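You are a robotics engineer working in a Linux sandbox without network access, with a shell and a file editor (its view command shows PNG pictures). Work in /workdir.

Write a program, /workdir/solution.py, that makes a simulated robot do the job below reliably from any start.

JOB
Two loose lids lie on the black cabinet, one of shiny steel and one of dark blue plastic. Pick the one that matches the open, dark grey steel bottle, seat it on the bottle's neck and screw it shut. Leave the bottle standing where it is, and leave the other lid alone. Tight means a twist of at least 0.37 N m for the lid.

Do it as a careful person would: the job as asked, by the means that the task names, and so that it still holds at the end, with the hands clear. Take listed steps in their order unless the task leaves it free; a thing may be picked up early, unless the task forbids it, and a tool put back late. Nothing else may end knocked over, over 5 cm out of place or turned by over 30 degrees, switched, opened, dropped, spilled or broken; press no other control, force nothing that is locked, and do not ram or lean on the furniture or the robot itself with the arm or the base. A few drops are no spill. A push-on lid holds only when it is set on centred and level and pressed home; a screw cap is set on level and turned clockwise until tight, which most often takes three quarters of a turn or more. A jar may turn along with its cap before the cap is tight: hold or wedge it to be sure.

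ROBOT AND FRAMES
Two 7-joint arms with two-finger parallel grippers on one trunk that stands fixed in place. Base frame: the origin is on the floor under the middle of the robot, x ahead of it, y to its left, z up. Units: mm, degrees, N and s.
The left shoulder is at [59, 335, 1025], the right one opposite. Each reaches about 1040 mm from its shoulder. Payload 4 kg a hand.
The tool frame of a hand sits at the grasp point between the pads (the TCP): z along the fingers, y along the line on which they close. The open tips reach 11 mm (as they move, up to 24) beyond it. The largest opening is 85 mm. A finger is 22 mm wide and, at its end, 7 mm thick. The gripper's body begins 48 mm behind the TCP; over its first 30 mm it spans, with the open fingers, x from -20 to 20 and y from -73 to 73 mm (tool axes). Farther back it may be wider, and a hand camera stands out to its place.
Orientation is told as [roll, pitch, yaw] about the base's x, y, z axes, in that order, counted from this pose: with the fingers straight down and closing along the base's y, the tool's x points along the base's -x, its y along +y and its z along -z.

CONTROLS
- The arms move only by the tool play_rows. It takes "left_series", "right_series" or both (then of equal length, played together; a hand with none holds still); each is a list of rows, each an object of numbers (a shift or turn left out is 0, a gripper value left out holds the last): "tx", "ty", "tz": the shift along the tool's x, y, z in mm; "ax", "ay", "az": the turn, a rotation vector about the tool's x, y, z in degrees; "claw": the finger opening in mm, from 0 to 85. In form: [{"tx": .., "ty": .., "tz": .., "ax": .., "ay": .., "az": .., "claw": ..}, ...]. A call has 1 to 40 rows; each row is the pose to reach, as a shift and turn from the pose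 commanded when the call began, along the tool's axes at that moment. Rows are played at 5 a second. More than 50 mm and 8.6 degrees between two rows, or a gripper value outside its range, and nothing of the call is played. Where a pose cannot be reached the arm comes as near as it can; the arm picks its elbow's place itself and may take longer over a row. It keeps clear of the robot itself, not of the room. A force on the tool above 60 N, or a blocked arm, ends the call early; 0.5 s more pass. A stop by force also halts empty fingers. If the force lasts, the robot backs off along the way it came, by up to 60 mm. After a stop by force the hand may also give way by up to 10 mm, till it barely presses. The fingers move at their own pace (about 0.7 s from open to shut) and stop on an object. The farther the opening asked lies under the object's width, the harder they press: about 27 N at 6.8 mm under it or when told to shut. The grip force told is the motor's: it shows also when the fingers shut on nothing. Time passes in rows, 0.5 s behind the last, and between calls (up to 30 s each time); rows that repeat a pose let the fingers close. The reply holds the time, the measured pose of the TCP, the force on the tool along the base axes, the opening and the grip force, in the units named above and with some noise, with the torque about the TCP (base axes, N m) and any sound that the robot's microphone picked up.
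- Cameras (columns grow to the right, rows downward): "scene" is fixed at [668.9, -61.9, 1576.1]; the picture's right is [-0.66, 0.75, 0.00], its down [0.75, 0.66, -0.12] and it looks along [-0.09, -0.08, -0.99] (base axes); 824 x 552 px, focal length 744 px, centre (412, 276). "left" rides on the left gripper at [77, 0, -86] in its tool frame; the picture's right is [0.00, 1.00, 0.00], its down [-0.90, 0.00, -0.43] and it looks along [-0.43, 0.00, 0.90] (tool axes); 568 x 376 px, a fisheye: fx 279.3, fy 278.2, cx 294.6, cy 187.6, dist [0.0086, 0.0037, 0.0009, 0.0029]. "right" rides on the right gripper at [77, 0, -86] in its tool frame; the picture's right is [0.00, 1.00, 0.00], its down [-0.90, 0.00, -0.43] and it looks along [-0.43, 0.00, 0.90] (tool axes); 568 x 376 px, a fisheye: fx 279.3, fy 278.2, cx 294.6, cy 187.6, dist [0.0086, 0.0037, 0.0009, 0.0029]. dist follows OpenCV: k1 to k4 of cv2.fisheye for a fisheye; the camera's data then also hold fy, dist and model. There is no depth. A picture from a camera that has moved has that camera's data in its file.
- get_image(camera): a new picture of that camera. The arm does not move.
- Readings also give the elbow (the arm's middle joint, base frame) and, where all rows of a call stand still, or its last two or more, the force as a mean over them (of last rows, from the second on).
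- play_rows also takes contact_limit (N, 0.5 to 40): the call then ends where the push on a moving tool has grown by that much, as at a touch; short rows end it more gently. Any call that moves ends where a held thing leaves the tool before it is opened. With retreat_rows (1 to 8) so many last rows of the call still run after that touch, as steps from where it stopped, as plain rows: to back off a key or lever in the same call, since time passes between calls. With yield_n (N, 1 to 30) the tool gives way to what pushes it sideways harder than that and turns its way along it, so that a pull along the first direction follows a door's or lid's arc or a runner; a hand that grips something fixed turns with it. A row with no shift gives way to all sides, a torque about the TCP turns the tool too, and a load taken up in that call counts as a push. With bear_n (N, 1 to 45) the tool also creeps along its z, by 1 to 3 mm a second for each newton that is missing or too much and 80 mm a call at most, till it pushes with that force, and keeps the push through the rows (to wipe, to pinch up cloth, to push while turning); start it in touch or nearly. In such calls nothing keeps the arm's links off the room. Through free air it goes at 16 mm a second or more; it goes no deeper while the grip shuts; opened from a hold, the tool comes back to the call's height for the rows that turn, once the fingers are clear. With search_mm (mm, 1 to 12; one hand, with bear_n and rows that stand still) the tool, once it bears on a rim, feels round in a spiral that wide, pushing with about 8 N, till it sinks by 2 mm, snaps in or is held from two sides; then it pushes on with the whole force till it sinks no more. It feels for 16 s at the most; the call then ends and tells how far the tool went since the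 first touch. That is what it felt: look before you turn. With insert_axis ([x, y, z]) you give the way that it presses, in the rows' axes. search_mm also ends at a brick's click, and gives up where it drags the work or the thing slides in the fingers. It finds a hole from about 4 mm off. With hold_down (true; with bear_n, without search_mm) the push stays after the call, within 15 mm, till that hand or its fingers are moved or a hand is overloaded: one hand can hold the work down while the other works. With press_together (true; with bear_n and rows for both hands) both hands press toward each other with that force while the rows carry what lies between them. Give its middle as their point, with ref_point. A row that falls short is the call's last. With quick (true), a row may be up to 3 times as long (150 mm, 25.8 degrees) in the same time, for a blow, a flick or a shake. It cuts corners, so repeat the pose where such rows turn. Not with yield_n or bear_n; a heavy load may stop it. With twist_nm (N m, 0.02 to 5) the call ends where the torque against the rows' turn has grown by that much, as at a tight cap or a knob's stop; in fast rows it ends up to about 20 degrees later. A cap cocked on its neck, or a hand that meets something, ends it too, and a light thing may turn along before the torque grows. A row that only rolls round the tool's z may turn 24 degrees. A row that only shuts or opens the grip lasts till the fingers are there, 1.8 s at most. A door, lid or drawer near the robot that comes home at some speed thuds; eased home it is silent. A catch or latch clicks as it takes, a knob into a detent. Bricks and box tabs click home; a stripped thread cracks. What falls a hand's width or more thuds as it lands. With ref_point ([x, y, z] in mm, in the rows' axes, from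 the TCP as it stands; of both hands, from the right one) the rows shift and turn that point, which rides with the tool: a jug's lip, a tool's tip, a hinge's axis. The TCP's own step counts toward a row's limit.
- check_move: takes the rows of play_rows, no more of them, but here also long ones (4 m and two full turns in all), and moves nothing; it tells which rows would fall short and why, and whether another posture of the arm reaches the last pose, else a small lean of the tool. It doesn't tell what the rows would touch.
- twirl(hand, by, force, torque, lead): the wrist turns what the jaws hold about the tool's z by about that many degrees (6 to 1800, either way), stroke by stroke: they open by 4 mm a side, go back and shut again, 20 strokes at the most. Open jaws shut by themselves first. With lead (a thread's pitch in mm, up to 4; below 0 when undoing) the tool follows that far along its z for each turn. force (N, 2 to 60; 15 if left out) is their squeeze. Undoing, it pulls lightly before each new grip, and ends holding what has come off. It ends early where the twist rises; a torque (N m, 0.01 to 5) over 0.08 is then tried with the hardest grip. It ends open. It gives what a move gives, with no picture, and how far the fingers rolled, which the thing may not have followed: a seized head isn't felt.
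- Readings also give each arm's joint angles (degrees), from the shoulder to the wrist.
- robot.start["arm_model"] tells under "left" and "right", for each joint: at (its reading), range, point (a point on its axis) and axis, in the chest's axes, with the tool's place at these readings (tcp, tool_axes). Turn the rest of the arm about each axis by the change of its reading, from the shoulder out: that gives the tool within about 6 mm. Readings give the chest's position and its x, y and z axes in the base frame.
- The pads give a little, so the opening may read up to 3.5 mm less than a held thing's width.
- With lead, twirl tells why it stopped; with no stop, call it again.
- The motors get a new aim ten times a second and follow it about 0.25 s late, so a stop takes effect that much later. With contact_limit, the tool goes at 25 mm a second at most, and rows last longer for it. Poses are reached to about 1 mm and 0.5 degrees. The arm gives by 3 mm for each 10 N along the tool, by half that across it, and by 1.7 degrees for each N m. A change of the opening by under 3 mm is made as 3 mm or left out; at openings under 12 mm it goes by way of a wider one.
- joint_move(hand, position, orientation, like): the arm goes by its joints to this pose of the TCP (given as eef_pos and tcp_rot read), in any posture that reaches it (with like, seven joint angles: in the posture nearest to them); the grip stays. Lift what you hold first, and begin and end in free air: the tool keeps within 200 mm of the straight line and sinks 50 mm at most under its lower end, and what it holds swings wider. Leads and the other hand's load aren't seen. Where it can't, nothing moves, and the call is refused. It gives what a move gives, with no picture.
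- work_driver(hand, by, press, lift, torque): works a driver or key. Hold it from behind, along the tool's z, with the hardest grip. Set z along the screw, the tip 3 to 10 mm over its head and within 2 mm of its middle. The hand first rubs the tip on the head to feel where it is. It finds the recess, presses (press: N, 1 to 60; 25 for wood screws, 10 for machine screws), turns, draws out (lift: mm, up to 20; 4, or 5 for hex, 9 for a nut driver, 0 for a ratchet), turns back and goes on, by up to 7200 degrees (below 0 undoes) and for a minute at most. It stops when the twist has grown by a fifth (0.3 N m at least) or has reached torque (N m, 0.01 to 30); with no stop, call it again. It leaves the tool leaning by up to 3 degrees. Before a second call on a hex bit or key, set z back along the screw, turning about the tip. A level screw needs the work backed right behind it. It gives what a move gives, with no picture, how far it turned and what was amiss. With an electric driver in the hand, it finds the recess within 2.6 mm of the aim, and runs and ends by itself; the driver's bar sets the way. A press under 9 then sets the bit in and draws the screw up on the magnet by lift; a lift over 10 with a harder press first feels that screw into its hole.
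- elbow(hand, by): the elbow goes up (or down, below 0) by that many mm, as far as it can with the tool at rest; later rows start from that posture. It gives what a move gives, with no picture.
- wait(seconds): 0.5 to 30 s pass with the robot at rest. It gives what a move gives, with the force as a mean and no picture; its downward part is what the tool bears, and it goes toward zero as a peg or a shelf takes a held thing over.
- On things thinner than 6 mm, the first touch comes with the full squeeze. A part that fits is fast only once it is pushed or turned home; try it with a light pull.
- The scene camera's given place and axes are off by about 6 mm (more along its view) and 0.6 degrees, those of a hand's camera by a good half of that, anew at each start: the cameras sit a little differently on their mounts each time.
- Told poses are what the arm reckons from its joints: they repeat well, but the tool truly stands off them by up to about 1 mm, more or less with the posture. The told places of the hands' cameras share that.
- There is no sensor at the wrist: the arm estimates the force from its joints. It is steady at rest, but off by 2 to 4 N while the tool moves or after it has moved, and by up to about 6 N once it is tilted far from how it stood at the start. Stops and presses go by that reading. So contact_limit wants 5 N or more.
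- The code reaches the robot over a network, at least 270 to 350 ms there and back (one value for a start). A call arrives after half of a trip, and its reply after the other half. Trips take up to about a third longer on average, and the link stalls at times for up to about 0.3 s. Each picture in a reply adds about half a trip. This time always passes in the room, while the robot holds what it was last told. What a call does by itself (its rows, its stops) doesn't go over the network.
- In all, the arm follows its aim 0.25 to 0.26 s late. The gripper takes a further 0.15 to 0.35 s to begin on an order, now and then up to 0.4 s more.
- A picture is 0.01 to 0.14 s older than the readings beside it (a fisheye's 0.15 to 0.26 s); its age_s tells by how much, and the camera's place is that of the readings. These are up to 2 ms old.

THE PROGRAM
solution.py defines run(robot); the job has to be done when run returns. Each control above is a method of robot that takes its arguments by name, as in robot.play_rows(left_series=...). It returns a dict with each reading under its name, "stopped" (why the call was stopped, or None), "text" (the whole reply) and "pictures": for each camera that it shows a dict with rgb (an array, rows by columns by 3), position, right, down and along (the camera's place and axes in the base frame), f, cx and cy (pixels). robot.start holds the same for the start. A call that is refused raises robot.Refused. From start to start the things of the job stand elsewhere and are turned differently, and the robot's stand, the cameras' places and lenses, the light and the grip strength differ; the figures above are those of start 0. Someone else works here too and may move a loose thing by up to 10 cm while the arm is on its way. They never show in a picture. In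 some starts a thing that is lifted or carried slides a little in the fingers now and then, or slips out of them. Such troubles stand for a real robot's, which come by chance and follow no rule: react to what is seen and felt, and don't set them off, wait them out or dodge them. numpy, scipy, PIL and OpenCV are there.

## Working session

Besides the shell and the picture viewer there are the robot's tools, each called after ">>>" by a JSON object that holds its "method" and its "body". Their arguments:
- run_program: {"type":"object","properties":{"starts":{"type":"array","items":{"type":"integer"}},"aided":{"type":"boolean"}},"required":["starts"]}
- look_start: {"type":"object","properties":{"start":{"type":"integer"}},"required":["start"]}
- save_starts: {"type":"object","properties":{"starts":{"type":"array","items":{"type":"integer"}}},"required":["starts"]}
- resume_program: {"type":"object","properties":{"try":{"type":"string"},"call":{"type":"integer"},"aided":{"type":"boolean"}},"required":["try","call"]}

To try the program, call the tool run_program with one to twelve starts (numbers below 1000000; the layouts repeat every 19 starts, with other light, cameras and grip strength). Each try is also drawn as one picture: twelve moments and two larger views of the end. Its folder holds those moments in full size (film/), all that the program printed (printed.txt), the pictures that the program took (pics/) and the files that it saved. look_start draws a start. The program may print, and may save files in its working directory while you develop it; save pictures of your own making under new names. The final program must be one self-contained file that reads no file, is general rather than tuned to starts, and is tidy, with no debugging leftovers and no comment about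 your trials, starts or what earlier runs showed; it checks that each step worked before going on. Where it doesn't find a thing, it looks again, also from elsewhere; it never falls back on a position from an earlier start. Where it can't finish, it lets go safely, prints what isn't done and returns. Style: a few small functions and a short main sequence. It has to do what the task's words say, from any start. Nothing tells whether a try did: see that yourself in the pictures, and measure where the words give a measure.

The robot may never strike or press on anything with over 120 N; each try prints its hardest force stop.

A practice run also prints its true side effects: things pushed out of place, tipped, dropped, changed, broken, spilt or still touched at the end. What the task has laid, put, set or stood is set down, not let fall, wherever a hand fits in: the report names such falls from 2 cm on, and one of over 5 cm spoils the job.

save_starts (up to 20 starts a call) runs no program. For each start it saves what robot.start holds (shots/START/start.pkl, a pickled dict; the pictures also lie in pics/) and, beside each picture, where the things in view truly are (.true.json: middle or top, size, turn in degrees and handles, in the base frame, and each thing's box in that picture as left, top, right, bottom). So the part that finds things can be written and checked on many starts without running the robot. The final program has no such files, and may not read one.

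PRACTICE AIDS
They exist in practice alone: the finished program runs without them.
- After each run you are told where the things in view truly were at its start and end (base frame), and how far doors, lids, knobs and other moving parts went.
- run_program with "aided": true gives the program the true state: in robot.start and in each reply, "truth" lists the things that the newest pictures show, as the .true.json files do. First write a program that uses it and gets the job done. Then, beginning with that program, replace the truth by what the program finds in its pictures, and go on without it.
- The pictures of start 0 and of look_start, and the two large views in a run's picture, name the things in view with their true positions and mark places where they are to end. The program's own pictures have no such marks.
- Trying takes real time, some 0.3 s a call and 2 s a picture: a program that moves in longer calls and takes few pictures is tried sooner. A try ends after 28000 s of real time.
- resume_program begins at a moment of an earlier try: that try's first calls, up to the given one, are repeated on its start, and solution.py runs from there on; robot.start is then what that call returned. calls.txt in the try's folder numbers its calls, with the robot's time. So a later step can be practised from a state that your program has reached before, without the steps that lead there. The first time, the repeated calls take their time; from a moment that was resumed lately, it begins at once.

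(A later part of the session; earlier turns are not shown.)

View /workdir/dev/m0.png

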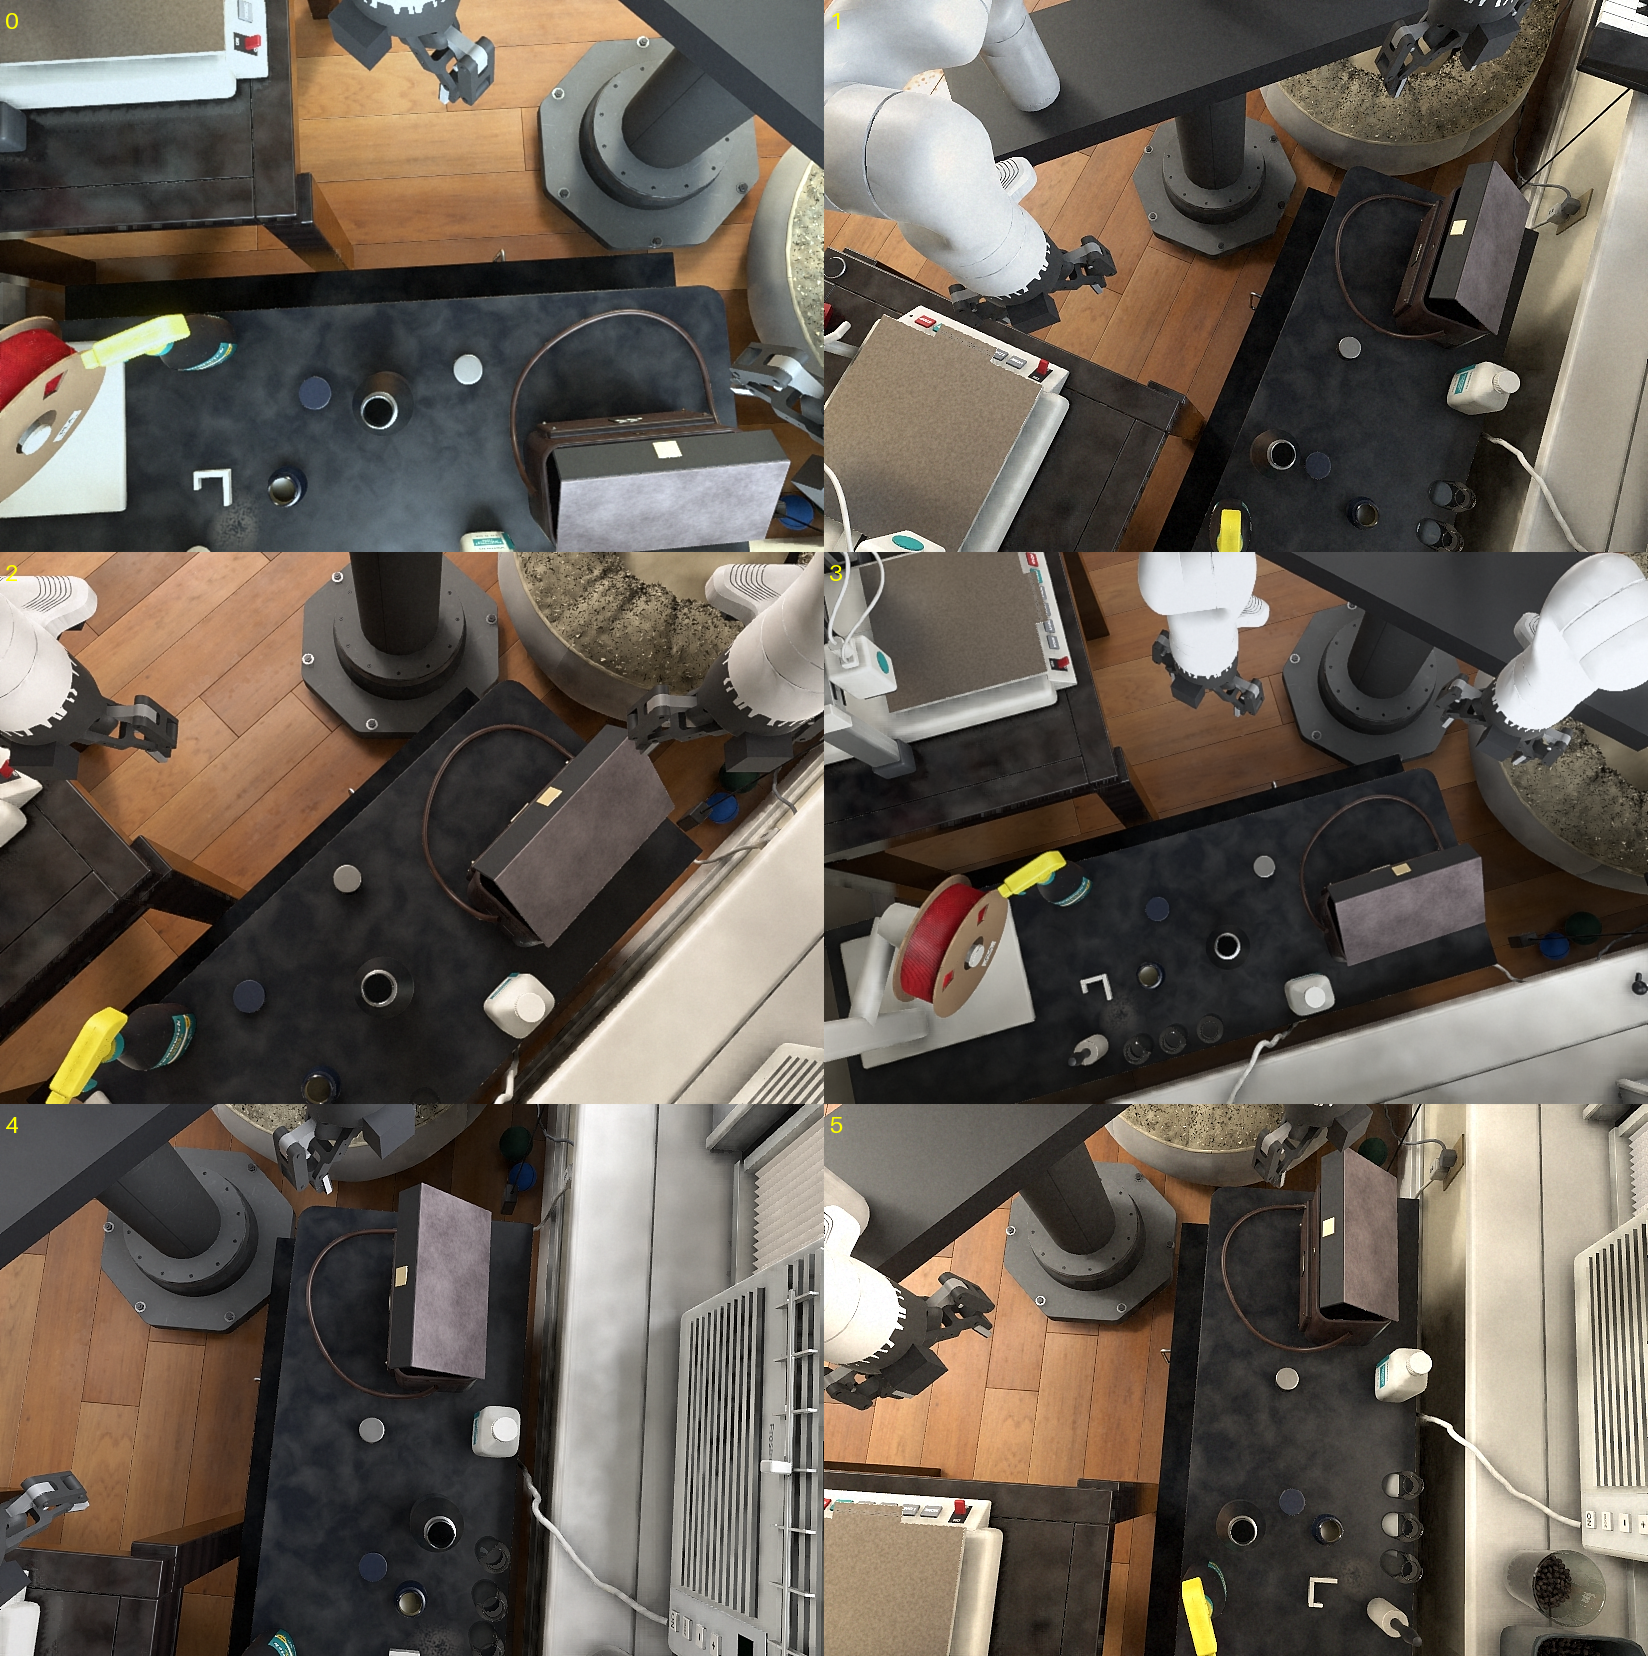

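View /workdir/dev/m1.png

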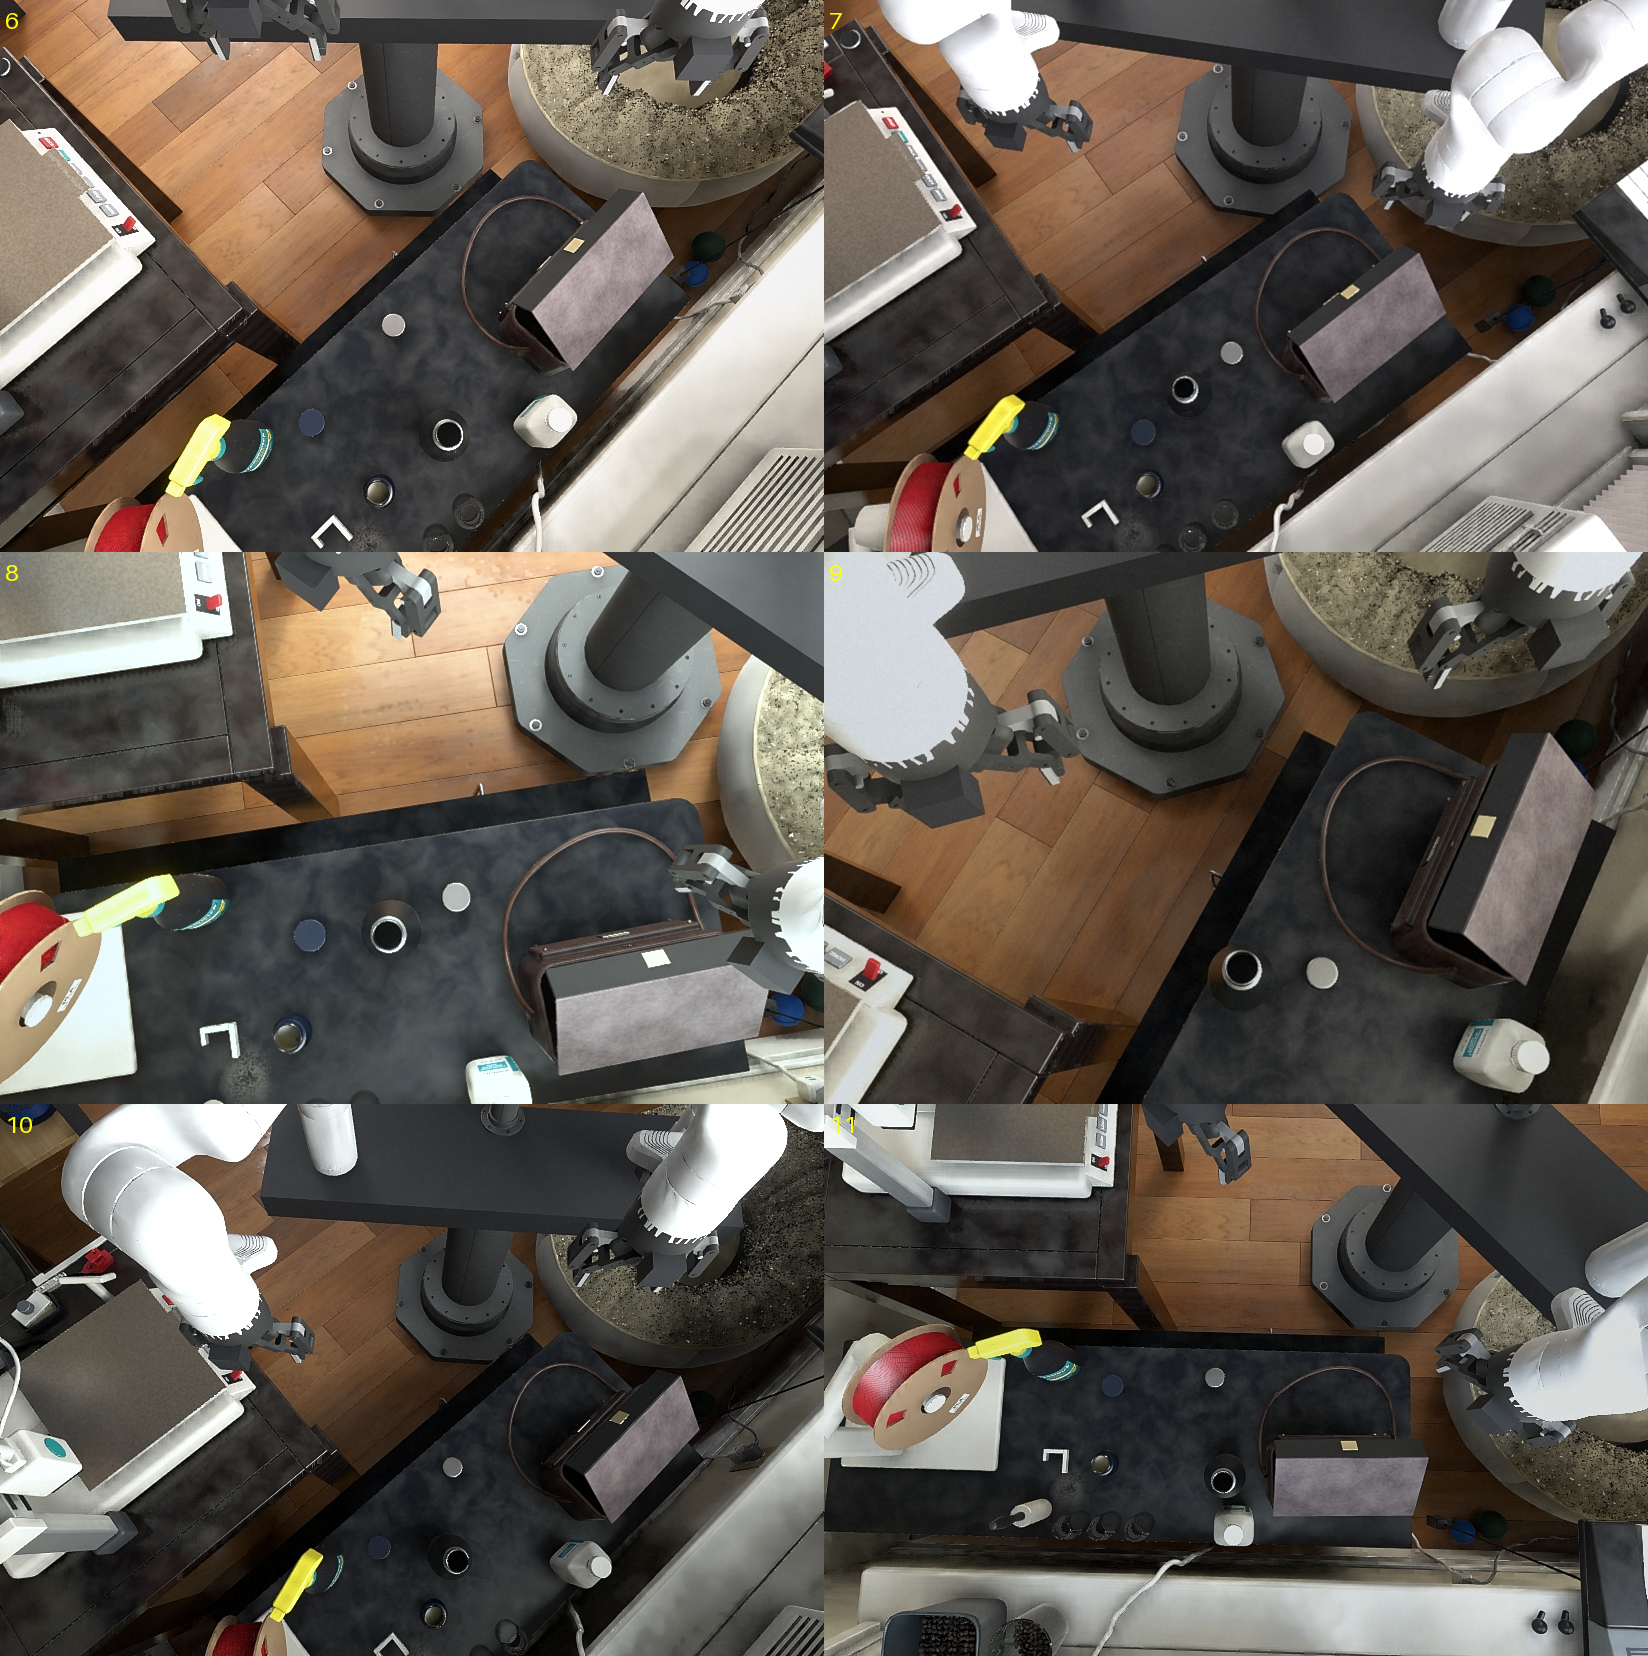

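View /workdir/dev/m2.png

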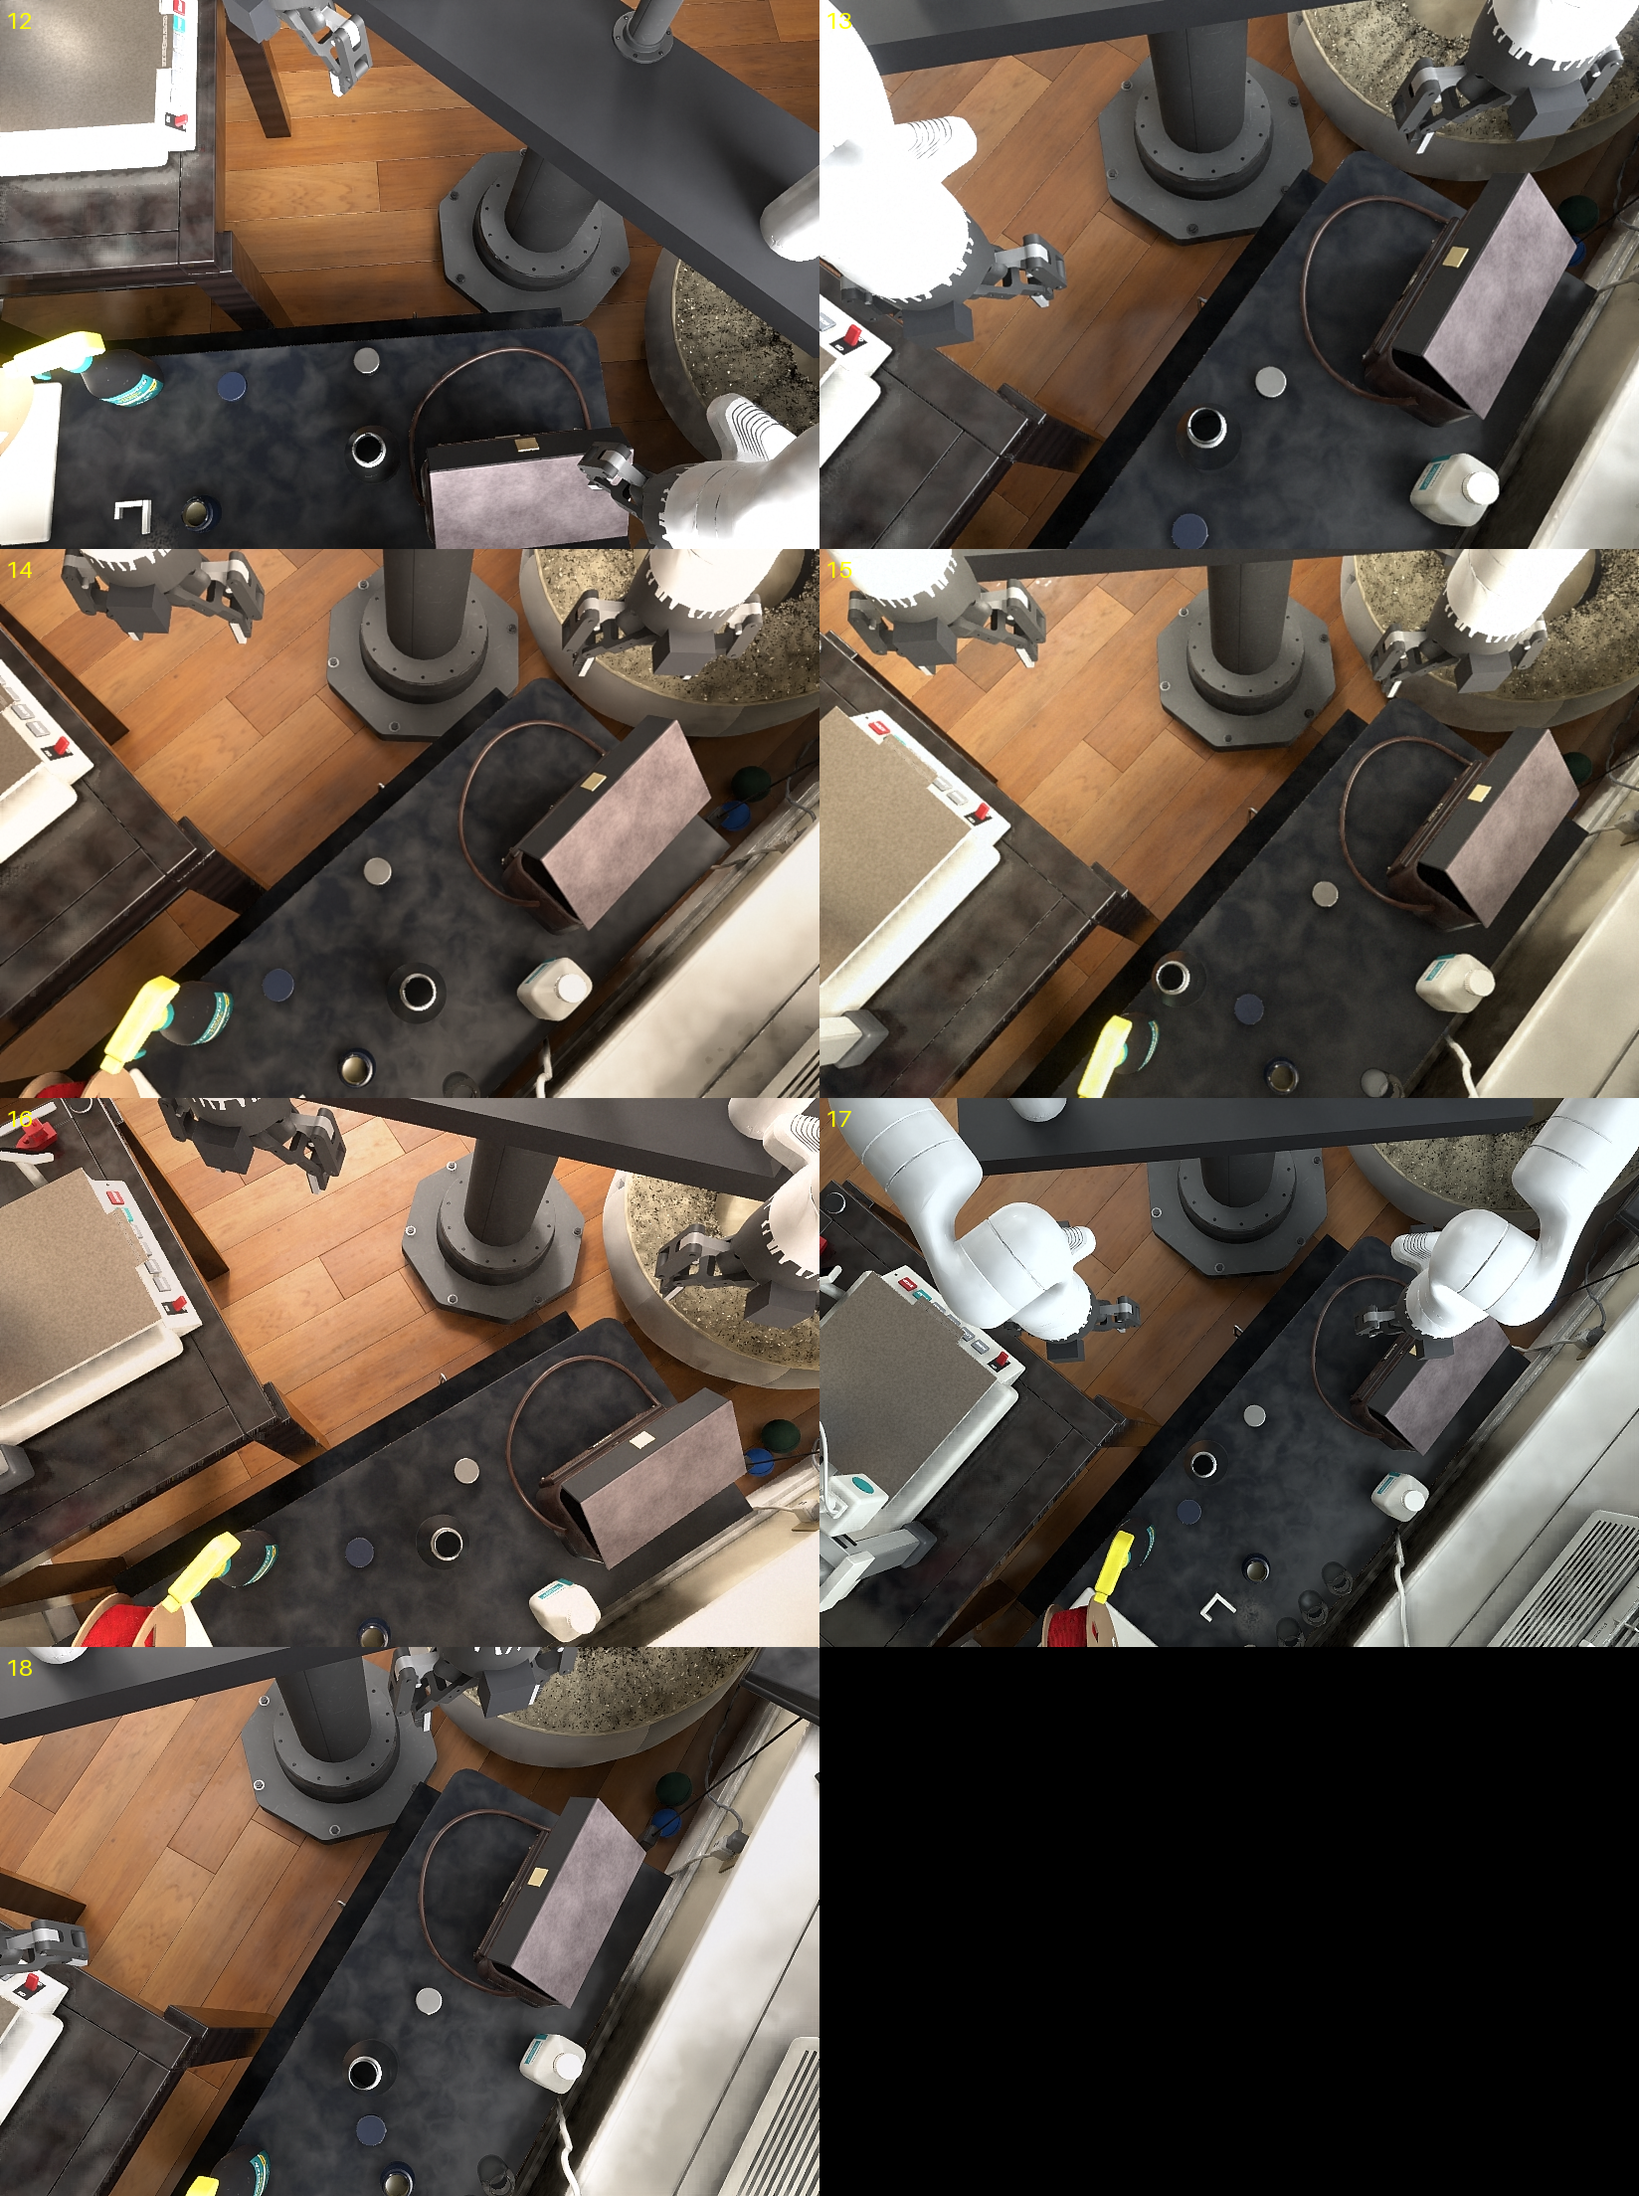

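```bash
cd /workdir; python3 -c "
import json,pickle
for s in range(19):
    d=pickle.load(open(f'shots/{s}/start.pkl','rb'))
    print(s, d['pictures']['scene']['position'], d['pictures']['scene']['f'], d['left_eef_pos'], d['right_eef_pos'], d['chest position'])
    seen=set()
    for c in ['scene','left','right']:
        for t in json.load(open(f'shots/{s}/pics/000_{c}.true.json'))['things']:
            n=t['name']
            if 'printer' in n or 'print' in n or 'louver' in n or 'strap' in n or 'flap' in n: continue
            k=(n,tuple(t['centre']))
            if k in seen: continue
            seen.add(k)
            print('    ',n,t['centre'],t.get('size'),t.get('yaw'),t.get('foot_top_z'))
"
```

```text
0 [ 668.9  -61.9 1576.1] 743.9 [513.7, 178.0, 1010.1] [493.0, -227.6, 1014.4] [0.1, 0.1, 1024.7]
     steel bottle [731.0, -56.0, 701.0] [72.0, 72.0, 243.0] -174.0 [580.0, 823.0]
     leather camera bag [598.0, 223.0, 655.0] [235.0, 130.0, 150.0] -43.0 [580.0, 730.0]
     lid [792.0, 170.0, 741.0] [32.0, 32.0, 16.0] -45.0 [733.0, 749.0]
1 [ 735.3 -231.2 1593.1] 582.0 [445.6, 114.2, 1050.9] [518.8, -352.3, 999.8] [0.0, -0.1, 1024.9]
     steel bottle [760.0, -177.0, 701.0] [72.0, 72.0, 243.0] -141.0 [580.0, 823.0]
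     build plate [548.0, -618.0, 784.0] [256.0, 277.0, 2.0] -135.0 [783.0, 785.0]
     heated bed [555.0, -625.0, 777.0] None None None
     spray bottle trigger [869.0, -296.0, 800.0] None None None
2 [ 767.4   38.7 1574. ] 719.8 [556.2, 289.8, 965.0] [565.6, -230.5, 961.9] [-0.1, -0.2, 1025.0]
     steel bottle [772.0, 5.0, 701.0] [72.0, 72.0, 243.0] -109.0 [580.0, 823.0]
     leather camera bag [598.0, 223.0, 655.0] [235.0, 130.0, 150.0] -43.0 [580.0, 730.0]
     lid [792.0, 170.0, 741.0] [32.0, 32.0, 16.0] -45.0 [733.0, 749.0]
     earbud [539.0, 578.0, 779.0] [22.0, 34.0, 22.0] -73.0 [768.0, 790.0]
     spray bottle trigger [869.0, -296.0, 800.0] None None None
     earbud [511.0, 605.0, 779.0] [22.0, 34.0, 22.0] -59.0 [768.0, 790.0]
     spray bottle [842.0, -283.0, 712.0] [98.0, 60.0, 265.0] 155.0 [580.0, 845.0]
     lid [631.0, -51.0, 594.0] [38.0, 38.0, 28.0] -45.0 [580.0, 608.0]
3 [ 802.3   36.4 1934.4] 758.3 [428.7, 166.7, 1058.8] [518.6, -162.1, 988.8] [0.3, -0.0, 1024.7]
     steel bottle [791.0, 17.0, 701.0] [72.0, 72.0, 243.0] -150.0 [580.0, 823.0]
     lid [638.0, 2.0, 594.0] [38.0, 38.0, 28.0] -45.0 [580.0, 608.0]
4 [ 749.3   52.8 1602.6] 665.2 [506.7, 195.6, 1038.8] [572.2, -256.2, 969.8] [0.1, -0.1, 1024.7]
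     steel bottle [832.0, 24.0, 701.0] [72.0, 72.0, 243.0] -75.0 [580.0, 823.0]
     spray bottle trigger [869.0, -296.0, 800.0] None None None
     spray bottle [842.0, -283.0, 712.0] [98.0, 60.0, 265.0] 155.0 [580.0, 845.0]
     leather camera bag [598.0, 223.0, 655.0] [235.0, 130.0, 150.0] -43.0 [580.0, 730.0]
     lid [792.0, 170.0, 741.0] [32.0, 32.0, 16.0] -45.0 [733.0, 749.0]
     build plate [548.0, -618.0, 784.0] [256.0, 277.0, 2.0] -135.0 [783.0, 785.0]
     heated bed [555.0, -625.0, 777.0] None None None
5 [ 739.2 -147.8 1604.3] 612.9 [519.7, 158.5, 971.3] [465.8, -279.0, 1023.3] [-0.1, 0.1, 1024.9]
     steel bottle [796.0, -175.0, 701.0] [72.0, 72.0, 243.0] 128.0 [580.0, 823.0]
     leather camera bag [598.0, 223.0, 655.0] [235.0, 130.0, 150.0] -43.0 [580.0, 730.0]
     lid [792.0, 170.0, 741.0] [32.0, 32.0, 16.0] -45.0 [733.0, 749.0]
     lid [673.0, 37.0, 594.0] [38.0, 38.0, 28.0] -45.0 [580.0, 608.0]
     rubbing alcohol bottle [792.0, 170.0, 663.0] [68.0, 54.0, 166.0] -45.0 [580.0, 746.0]
     build plate [548.0, -618.0, 784.0] [256.0, 277.0, 2.0] -135.0 [783.0, 785.0]
6 [ 821.1   58.9 1587.1] 603.3 [461.4, 288.3, 1027.8] [449.1, -99.1, 1064.2] [-0.0, 0.2, 1024.8]
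     steel bottle [814.0, 89.0, 701.0] [72.0, 72.0, 243.0] 95.0 [580.0, 823.0]
     leather camera bag [598.0, 294.0, 655.0] [235.0, 130.0, 150.0] -43.0 [580.0, 730.0]
     lid [792.0, 241.0, 741.0] [32.0, 32.0, 16.0] -45.0 [733.0, 749.0]
     earbud [538.0, 649.0, 779.0] [22.0, 34.0, 22.0] -73.0 [768.0, 790.0]
7 [ 811.7   59.2 1923.4] 758.3 [485.8, 241.5, 1005.1] [486.5, -241.8, 1040.7] [0.1, -0.1, 1024.9]
     steel bottle [746.0, -30.0, 701.0] [72.0, 72.0, 243.0] 119.0 [580.0, 823.0]
     leather camera bag [598.0, 223.0, 655.0] [235.0, 130.0, 150.0] -43.0 [580.0, 730.0]
     lid [792.0, 170.0, 741.0] [32.0, 32.0, 16.0] -45.0 [733.0, 749.0]
     earbud [539.0, 578.0, 779.0] [22.0, 34.0, 22.0] -73.0 [768.0, 790.0]
     earbud [511.0, 605.0, 779.0] [22.0, 34.0, 22.0] -59.0 [768.0, 790.0]
8 [ 663.1  -51.1 1568.6] 715.7 [515.9, 170.5, 954.8] [489.0, -236.2, 992.8] [0.2, 0.1, 1024.8]
     steel bottle [709.0, -51.0, 701.0] [72.0, 72.0, 243.0] 78.0 [580.0, 823.0]
     leather camera bag [598.0, 223.0, 655.0] [235.0, 130.0, 150.0] -43.0 [580.0, 730.0]
     lid [792.0, 170.0, 741.0] [32.0, 32.0, 16.0] -45.0 [733.0, 749.0]
     rubbing alcohol bottle [792.0, 170.0, 663.0] [68.0, 54.0, 166.0] -45.0 [580.0, 746.0]
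     lid [628.0, -8.0, 594.0] [38.0, 38.0, 28.0] -45.0 [580.0, 608.0]
     spray bottle trigger [869.0, -296.0, 800.0] None None None
     build plate [548.0, -618.0, 784.0] [256.0, 277.0, 2.0] -135.0 [783.0, 785.0]
9 [ 725.4  -71.5 1544.9] 758.3 [505.7, 199.0, 997.7] [508.2, -193.1, 1021.2] [0.2, 0.2, 1024.7]
     steel bottle [668.0, -49.0, 701.0] [72.0, 72.0, 243.0] 157.0 [580.0, 823.0]
     leather camera bag [633.0, 258.0, 655.0] [235.0, 130.0, 150.0] -43.0 [580.0, 730.0]
     lid [827.0, 205.0, 741.0] [32.0, 32.0, 16.0] -45.0 [733.0, 749.0]
10 [ 761.6 -130.7 1590.9] 513.2 [448.7, 101.3, 1031.9] [549.8, -336.1, 966.5] [-0.1, 0.1, 1024.7]
     steel bottle [796.0, -60.0, 701.0] [72.0, 72.0, 243.0] 33.0 [580.0, 823.0]
     build plate [548.0, -618.0, 784.0] [256.0, 277.0, 2.0] -135.0 [783.0, 785.0]
     heated bed [555.0, -625.0, 777.0] None None None
     spray bottle trigger [869.0, -296.0, 800.0] None None None
     spray bottle [842.0, -283.0, 712.0] [98.0, 60.0, 265.0] 155.0 [580.0, 845.0]
11 [ 709.2   98.9 1613.5] 527.3 [482.4, 249.5, 1007.9] [512.5, -182.3, 1019.7] [0.1, 0.1, 1024.8]
     steel bottle [777.0, 130.0, 701.0] [72.0, 72.0, 243.0] 166.0 [580.0, 823.0]
     leather camera bag [633.0, 258.0, 655.0] [235.0, 130.0, 150.0] -43.0 [580.0, 730.0]
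     lid [827.0, 205.0, 741.0] [32.0, 32.0, 16.0] -45.0 [733.0, 749.0]
     earbud [574.0, 614.0, 779.0] [22.0, 34.0, 22.0] -73.0 [768.0, 790.0]
12 [ 656.4  150.6 1601.5] 690.1 [541.2, 317.2, 992.1] [427.5, -169.1, 1061.3] [0.1, 0.1, 1024.8]
     steel bottle [651.0, 91.0, 701.0] [72.0, 72.0, 243.0] 122.0 [580.0, 823.0]
     lid [757.0, 205.0, 741.0] [32.0, 32.0, 16.0] -45.0 [733.0, 749.0]
     leather camera bag [562.0, 258.0, 655.0] [235.0, 130.0, 150.0] -43.0 [580.0, 730.0]
     earbud [503.0, 614.0, 779.0] [22.0, 34.0, 22.0] -73.0 [768.0, 790.0]
     earbud [475.0, 641.0, 779.0] [22.0, 34.0, 22.0] -59.0 [768.0, 790.0]
     rubbing alcohol bottle [757.0, 205.0, 663.0] [68.0, 54.0, 166.0] -45.0 [580.0, 746.0]
     top c piano key [338.0, 659.0, 803.0] None None None
13 [ 760.2  -82.6 1531.3] 758.3 [521.0, 155.7, 1008.0] [576.2, -248.2, 955.7] [0.1, -0.2, 1024.8]
     steel bottle [689.0, -92.0, 701.0] [72.0, 72.0, 243.0] -137.0 [580.0, 823.0]
     spray bottle trigger [869.0, -296.0, 800.0] None None None
     leather camera bag [598.0, 223.0, 655.0] [235.0, 130.0, 150.0] -43.0 [580.0, 730.0]
     lid [792.0, 170.0, 741.0] [32.0, 32.0, 16.0] -45.0 [733.0, 749.0]
     spray bottle [842.0, -283.0, 712.0] [98.0, 60.0, 265.0] 155.0 [580.0, 845.0]
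     build plate [548.0, -618.0, 784.0] [256.0, 277.0, 2.0] -135.0 [783.0, 785.0]
     heated bed [555.0, -625.0, 777.0] None None None
14 [ 820.8  -11.6 1572. ] 712.2 [513.7, 178.2, 990.6] [498.3, -217.8, 1002.9] [0.1, -0.2, 1025.0]
     steel bottle [802.0, -4.0, 701.0] [72.0, 72.0, 243.0] -112.0 [580.0, 823.0]
     leather camera bag [598.0, 223.0, 655.0] [235.0, 130.0, 150.0] -43.0 [580.0, 730.0]
     lid [792.0, 170.0, 741.0] [32.0, 32.0, 16.0] -45.0 [733.0, 749.0]
     spray bottle trigger [869.0, -296.0, 800.0] None None None
     rubbing alcohol bottle [792.0, 170.0, 663.0] [68.0, 54.0, 166.0] -45.0 [580.0, 746.0]
15 [ 807.4  -97.3 1580.5] 659.9 [528.2, 126.4, 980.1] [494.9, -312.4, 1031.8] [-0.1, 0.1, 1024.7]
     steel bottle [792.0, -169.0, 701.0] [72.0, 72.0, 243.0] -59.0 [580.0, 823.0]
     leather camera bag [633.0, 258.0, 655.0] [235.0, 130.0, 150.0] -43.0 [580.0, 730.0]
     build plate [583.0, -583.0, 784.0] [256.0, 277.0, 2.0] -135.0 [783.0, 785.0]
     lid [827.0, 205.0, 741.0] [32.0, 32.0, 16.0] -45.0 [733.0, 749.0]
     heated bed [591.0, -590.0, 777.0] None None None
16 [ 770.6  -20.2 1594.4] 654.0 [506.6, 195.0, 1044.3] [492.2, -231.6, 1063.1] [0.1, 0.1, 1024.6]
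     steel bottle [779.0, 19.0, 701.0] [72.0, 72.0, 243.0] 93.0 [580.0, 823.0]
     leather camera bag [633.0, 258.0, 655.0] [235.0, 130.0, 150.0] -43.0 [580.0, 730.0]
     lid [827.0, 205.0, 741.0] [32.0, 32.0, 16.0] -45.0 [733.0, 749.0]
17 [ 641.3  -65.8 1912.1] 758.3 [517.2, 167.0, 984.2] [491.8, -231.5, 1023.3] [0.1, 0.1, 1024.8]
     steel bottle [674.0, -109.0, 701.0] [72.0, 72.0, 243.0] -127.0 [580.0, 823.0]
     lid [757.0, 205.0, 741.0] [32.0, 32.0, 16.0] -45.0 [733.0, 749.0]
     leather camera bag [562.0, 258.0, 655.0] [235.0, 130.0, 150.0] -43.0 [580.0, 730.0]
     spray bottle trigger [834.0, -261.0, 800.0] None None None
     rubbing alcohol bottle [757.0, 205.0, 663.0] [68.0, 54.0, 166.0] -45.0 [580.0, 746.0]
18 [ 693.3    2.  1582.8] 675.7 [443.3, 122.1, 1039.7] [555.0, -325.4, 978.0] [-0.0, 0.2, 1024.9]
     steel bottle [733.0, -68.0, 701.0] [72.0, 72.0, 243.0] 80.0 [580.0, 823.0]
     build plate [548.0, -618.0, 784.0] [256.0, 277.0, 2.0] -135.0 [783.0, 785.0]
     heated bed [555.0, -625.0, 777.0] None None None
     spray bottle trigger [869.0, -296.0, 800.0] None None None
     spray bottle [842.0, -283.0, 712.0] [98.0, 60.0, 265.0] 155.0 [580.0, 845.0]
```

```bash
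cd /workdir; cat > dev/lay.py <<'EOF'
import json,pickle,numpy as np
def load(s): return pickle.load(open(f'/workdir/shots/{s}/start.pkl','rb'))
def things(s):
    out=[]
    for c in ['scene','left','right']:
        out+=json.load(open(f'/workdir/shots/{s}/pics/000_{c}.true.json'))['things']
    return out
def bottle(s): return np.array([t for t in things(s) if t['name']=='steel bottle'][0]['centre'][:2])
def shift(s):
    ref={'leather camera bag':(598,223),'build plate':(548,-618),'camera bag strap':(525,154),'filament printer power switch':(520,-449),'air conditioner louver':(945,280),'print head':(716,-573)}
    for t in things(s):
        if t['name'] in ref: return np.array(t['centre'][:2])-ref[t['name']]
EOF
python3 -c "
import sys; sys.path.insert(0,'dev')
from lay import *
for s in range(19):
    b=bottle(s)
    print(s,b,shift(s),'room',b-shift(s),'dL %.0f dR %.0f'%(np.hypot(*(b-(59,335))),np.hypot(*(b-(59,-335)))))
m=load(0)['arm_model']['left']; P=np.array(m['point'])
print(np.linalg.norm(P[3]-P[1]),np.linalg.norm(P[5]-P[3]),np.linalg.norm(np.array(m['tcp'])-P[5]))
"
python3 -c "
from PIL import Image
import pickle
W=Image.new('RGB',(1500,1000))
for i,(s,c,box) in enumerate([(9,'scene',(370,370,570,470)),(13,'scene',(350,350,510,552)),(0,'right',(300,160,450,310)),(1,'right',(250,120,450,320)),(9,'right',(280,120,480,320)),(9,'left',(80,120,280,320))]):
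    d=pickle.load(open(f'shots/{s}/start.pkl','rb'))
    im=Image.fromarray(d['pictures'][c]['rgb']).crop(box); k=500/max(im.size); im=im.resize((int(im.width*k),int(im.height*k)),Image.BICUBIC)
    W.paste(im.point(lambda v:255*(v/255)**0.6),(500*(i%3),500*(i//3)))
W.save('dev/z.png')"
```

```text
0 [731. -56.] [0. 0.] room [731. -56.] dL 777 dR 728
1 [ 760. -177.] [0. 0.] room [ 760. -177.] dL 868 dR 719
2 [772.   5.] [0. 0.] room [772.   5.] dL 786 dR 790
3 [791.  17.] [0. 0.] room [791.  17.] dL 798 dR 812
4 [832.  24.] [0. 0.] room [832.  24.] dL 833 dR 852
5 [ 796. -175.] [0. 0.] room [ 796. -175.] dL 896 dR 754
6 [814.  89.] [ 0. 71.] room [814.  18.] dL 794 dR 866
7 [746. -30.] [0. 0.] room [746. -30.] dL 778 dR 752
8 [709. -51.] [0. 0.] room [709. -51.] dL 756 dR 709
9 [668. -49.] [35. 36.] room [633. -85.] dL 720 dR 673
10 [796. -60.] [0. 0.] room [796. -60.] dL 836 dR 787
11 [777. 130.] [35. 36.] room [742.  94.] dL 747 dR 855
12 [651.  91.] [-36.  35.] room [687.  56.] dL 640 dR 729
13 [689. -92.] [0. 0.] room [689. -92.] dL 761 dR 675
14 [802.  -4.] [0. 0.] room [802.  -4.] dL 817 dR 813
15 [ 792. -169.] [35. 36.] room [ 757. -205.] dL 890 dR 752
16 [779.  19.] [35. 36.] room [744. -17.] dL 786 dR 802
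17 [ 674. -109.] [-36.  36.] room [ 710. -145.] dL 759 dR 655
18 [733. -68.] [0. 0.] room [733. -68.] dL 785 dR 725
420.8263656188856 314.4566424803267 309.5004038769578
```

View /workdir/dev/z.png

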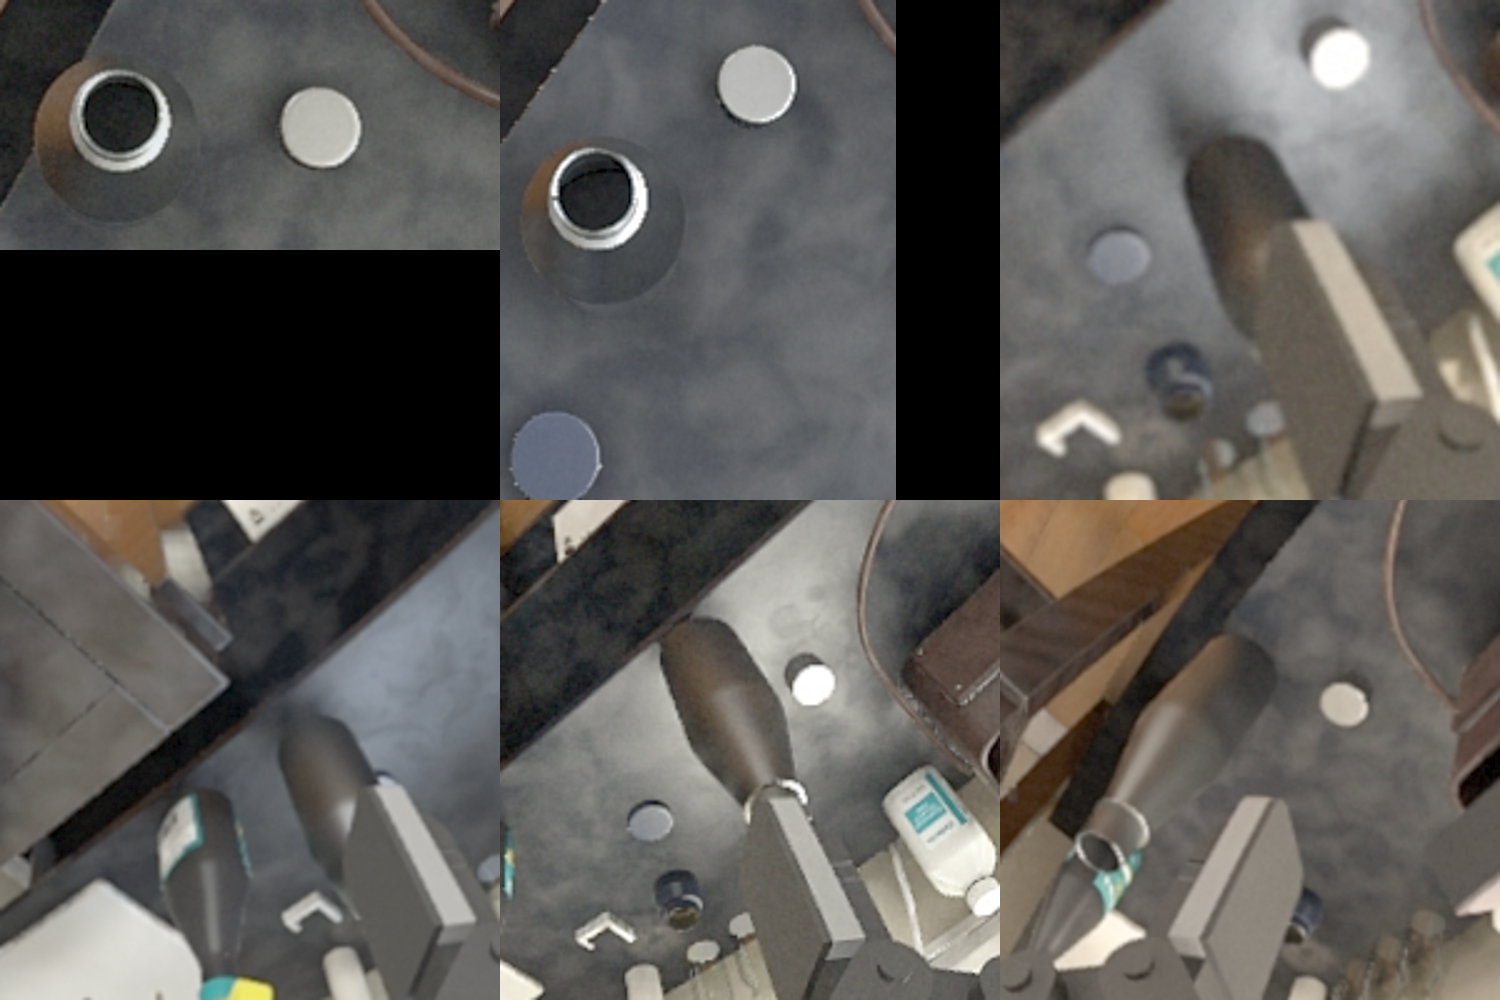

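```bash
cd /workdir; cat > dev/common.py <<'EOF'
import numpy as np, pickle
from scipy.spatial.transform import Rotation as Rot
R0 = np.diag([-1.0, 1.0, -1.0])
def pose(r, hand):
    return np.array(r[hand + "_eef_pos"], float), Rot.from_euler("xyz", r[hand + "_tcp_rot"], degrees=True).as_matrix() @ R0
def rpy(R): return Rot.from_matrix(R @ R0.T).as_euler("xyz", degrees=True).tolist()
def aim(az, lean, cam_up=True):
    a, l = np.radians([az, lean])
    z = np.array([np.cos(a) * np.sin(l), np.sin(a) * np.sin(l), -np.cos(l)])
    x = np.array([np.cos(a) * np.cos(l), np.sin(a) * np.cos(l), np.sin(l)]) * (1 if cam_up else -1)
    return np.column_stack([x, np.cross(z, x), z])
def rows_to(p0, Ra, p1, Rb, step=40, turn=8, **kw):
    d = Ra.T @ (np.asarray(p1) - p0); w = Rot.from_matrix(Ra.T @ Rb).as_rotvec(degrees=True)
    n = int(max(1, np.ceil(np.linalg.norm(d) / step), np.ceil(np.linalg.norm(w) / turn)))
    return [dict(zip(("tx", "ty", "tz", "ax", "ay", "az"), map(float, np.r_[d, w] * k / n)), **kw) for k in range(1, n + 1)]
def brief(r):
    return {k: v for k, v in r.items() if k not in ("pictures", "text", "truth", "arm_model")}
EOF
cat dev/common.py > solution.py; cat >> solution.py <<'EOF'
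def run(robot):
    r = robot.start
    T = {t['name']: t for t in r['truth']}
    b = np.array(T['steel bottle']['centre'][:2])
    shots = []
    def go(hand, p, R, **kw):
        nonlocal r
        rows = rows_to(*pose(r, hand), p, R, **kw)
        r = robot.play_rows(**{hand + '_series': rows})
        print(hand, r['time'], r['stopped'], r[hand+'_eef_pos'], r[hand+'_joint angles'], r[hand+'_elbow'], list(r.get('pictures', {})))
    def snap(hand):
        nonlocal r
        robot.wait(seconds=0.5)
        q = robot.get_image(camera=hand)
        shots.append(q)
        print('snap', list(q.keys()))
        print([(t['name'], t['centre'], t.get('size')) for t in q.get('truth', []) if 'size' in t])
    p, R = pose(r, 'right')
    go('right', p, aim(90, 0))
    print(r['text'])
    go('right', p, aim(25, 0))
    go('right', [b[0]-70, b[1]-30, 900], aim(25, 40)); snap('right')
    print(shots[-1]['text'])
    go('right', [b[0]-10, b[1]-5, 870], aim(25, 40)); snap('right')
    go('right', [b[0]-110, b[1]-50, 860], aim(25, 60)); snap('right')
    go('right', [b[0]-90, b[1]-35, 780], aim(20, 80)); snap('right')
    go('right', [b[0]-90, b[1]-35, 700], aim(20, 80)); snap('right')
    go('right', [b[0]-110, b[1]-50, 860], aim(25, 60))
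    go('right', [490, -230, 1010], aim(25, 40)); snap('right')
    print(robot.check_move(left_series=[dict(tx=-400, ty=-300)]))
    pickle.dump(shots, open('shots.pkl', 'wb'))
EOF
```

```text
(no output)
```

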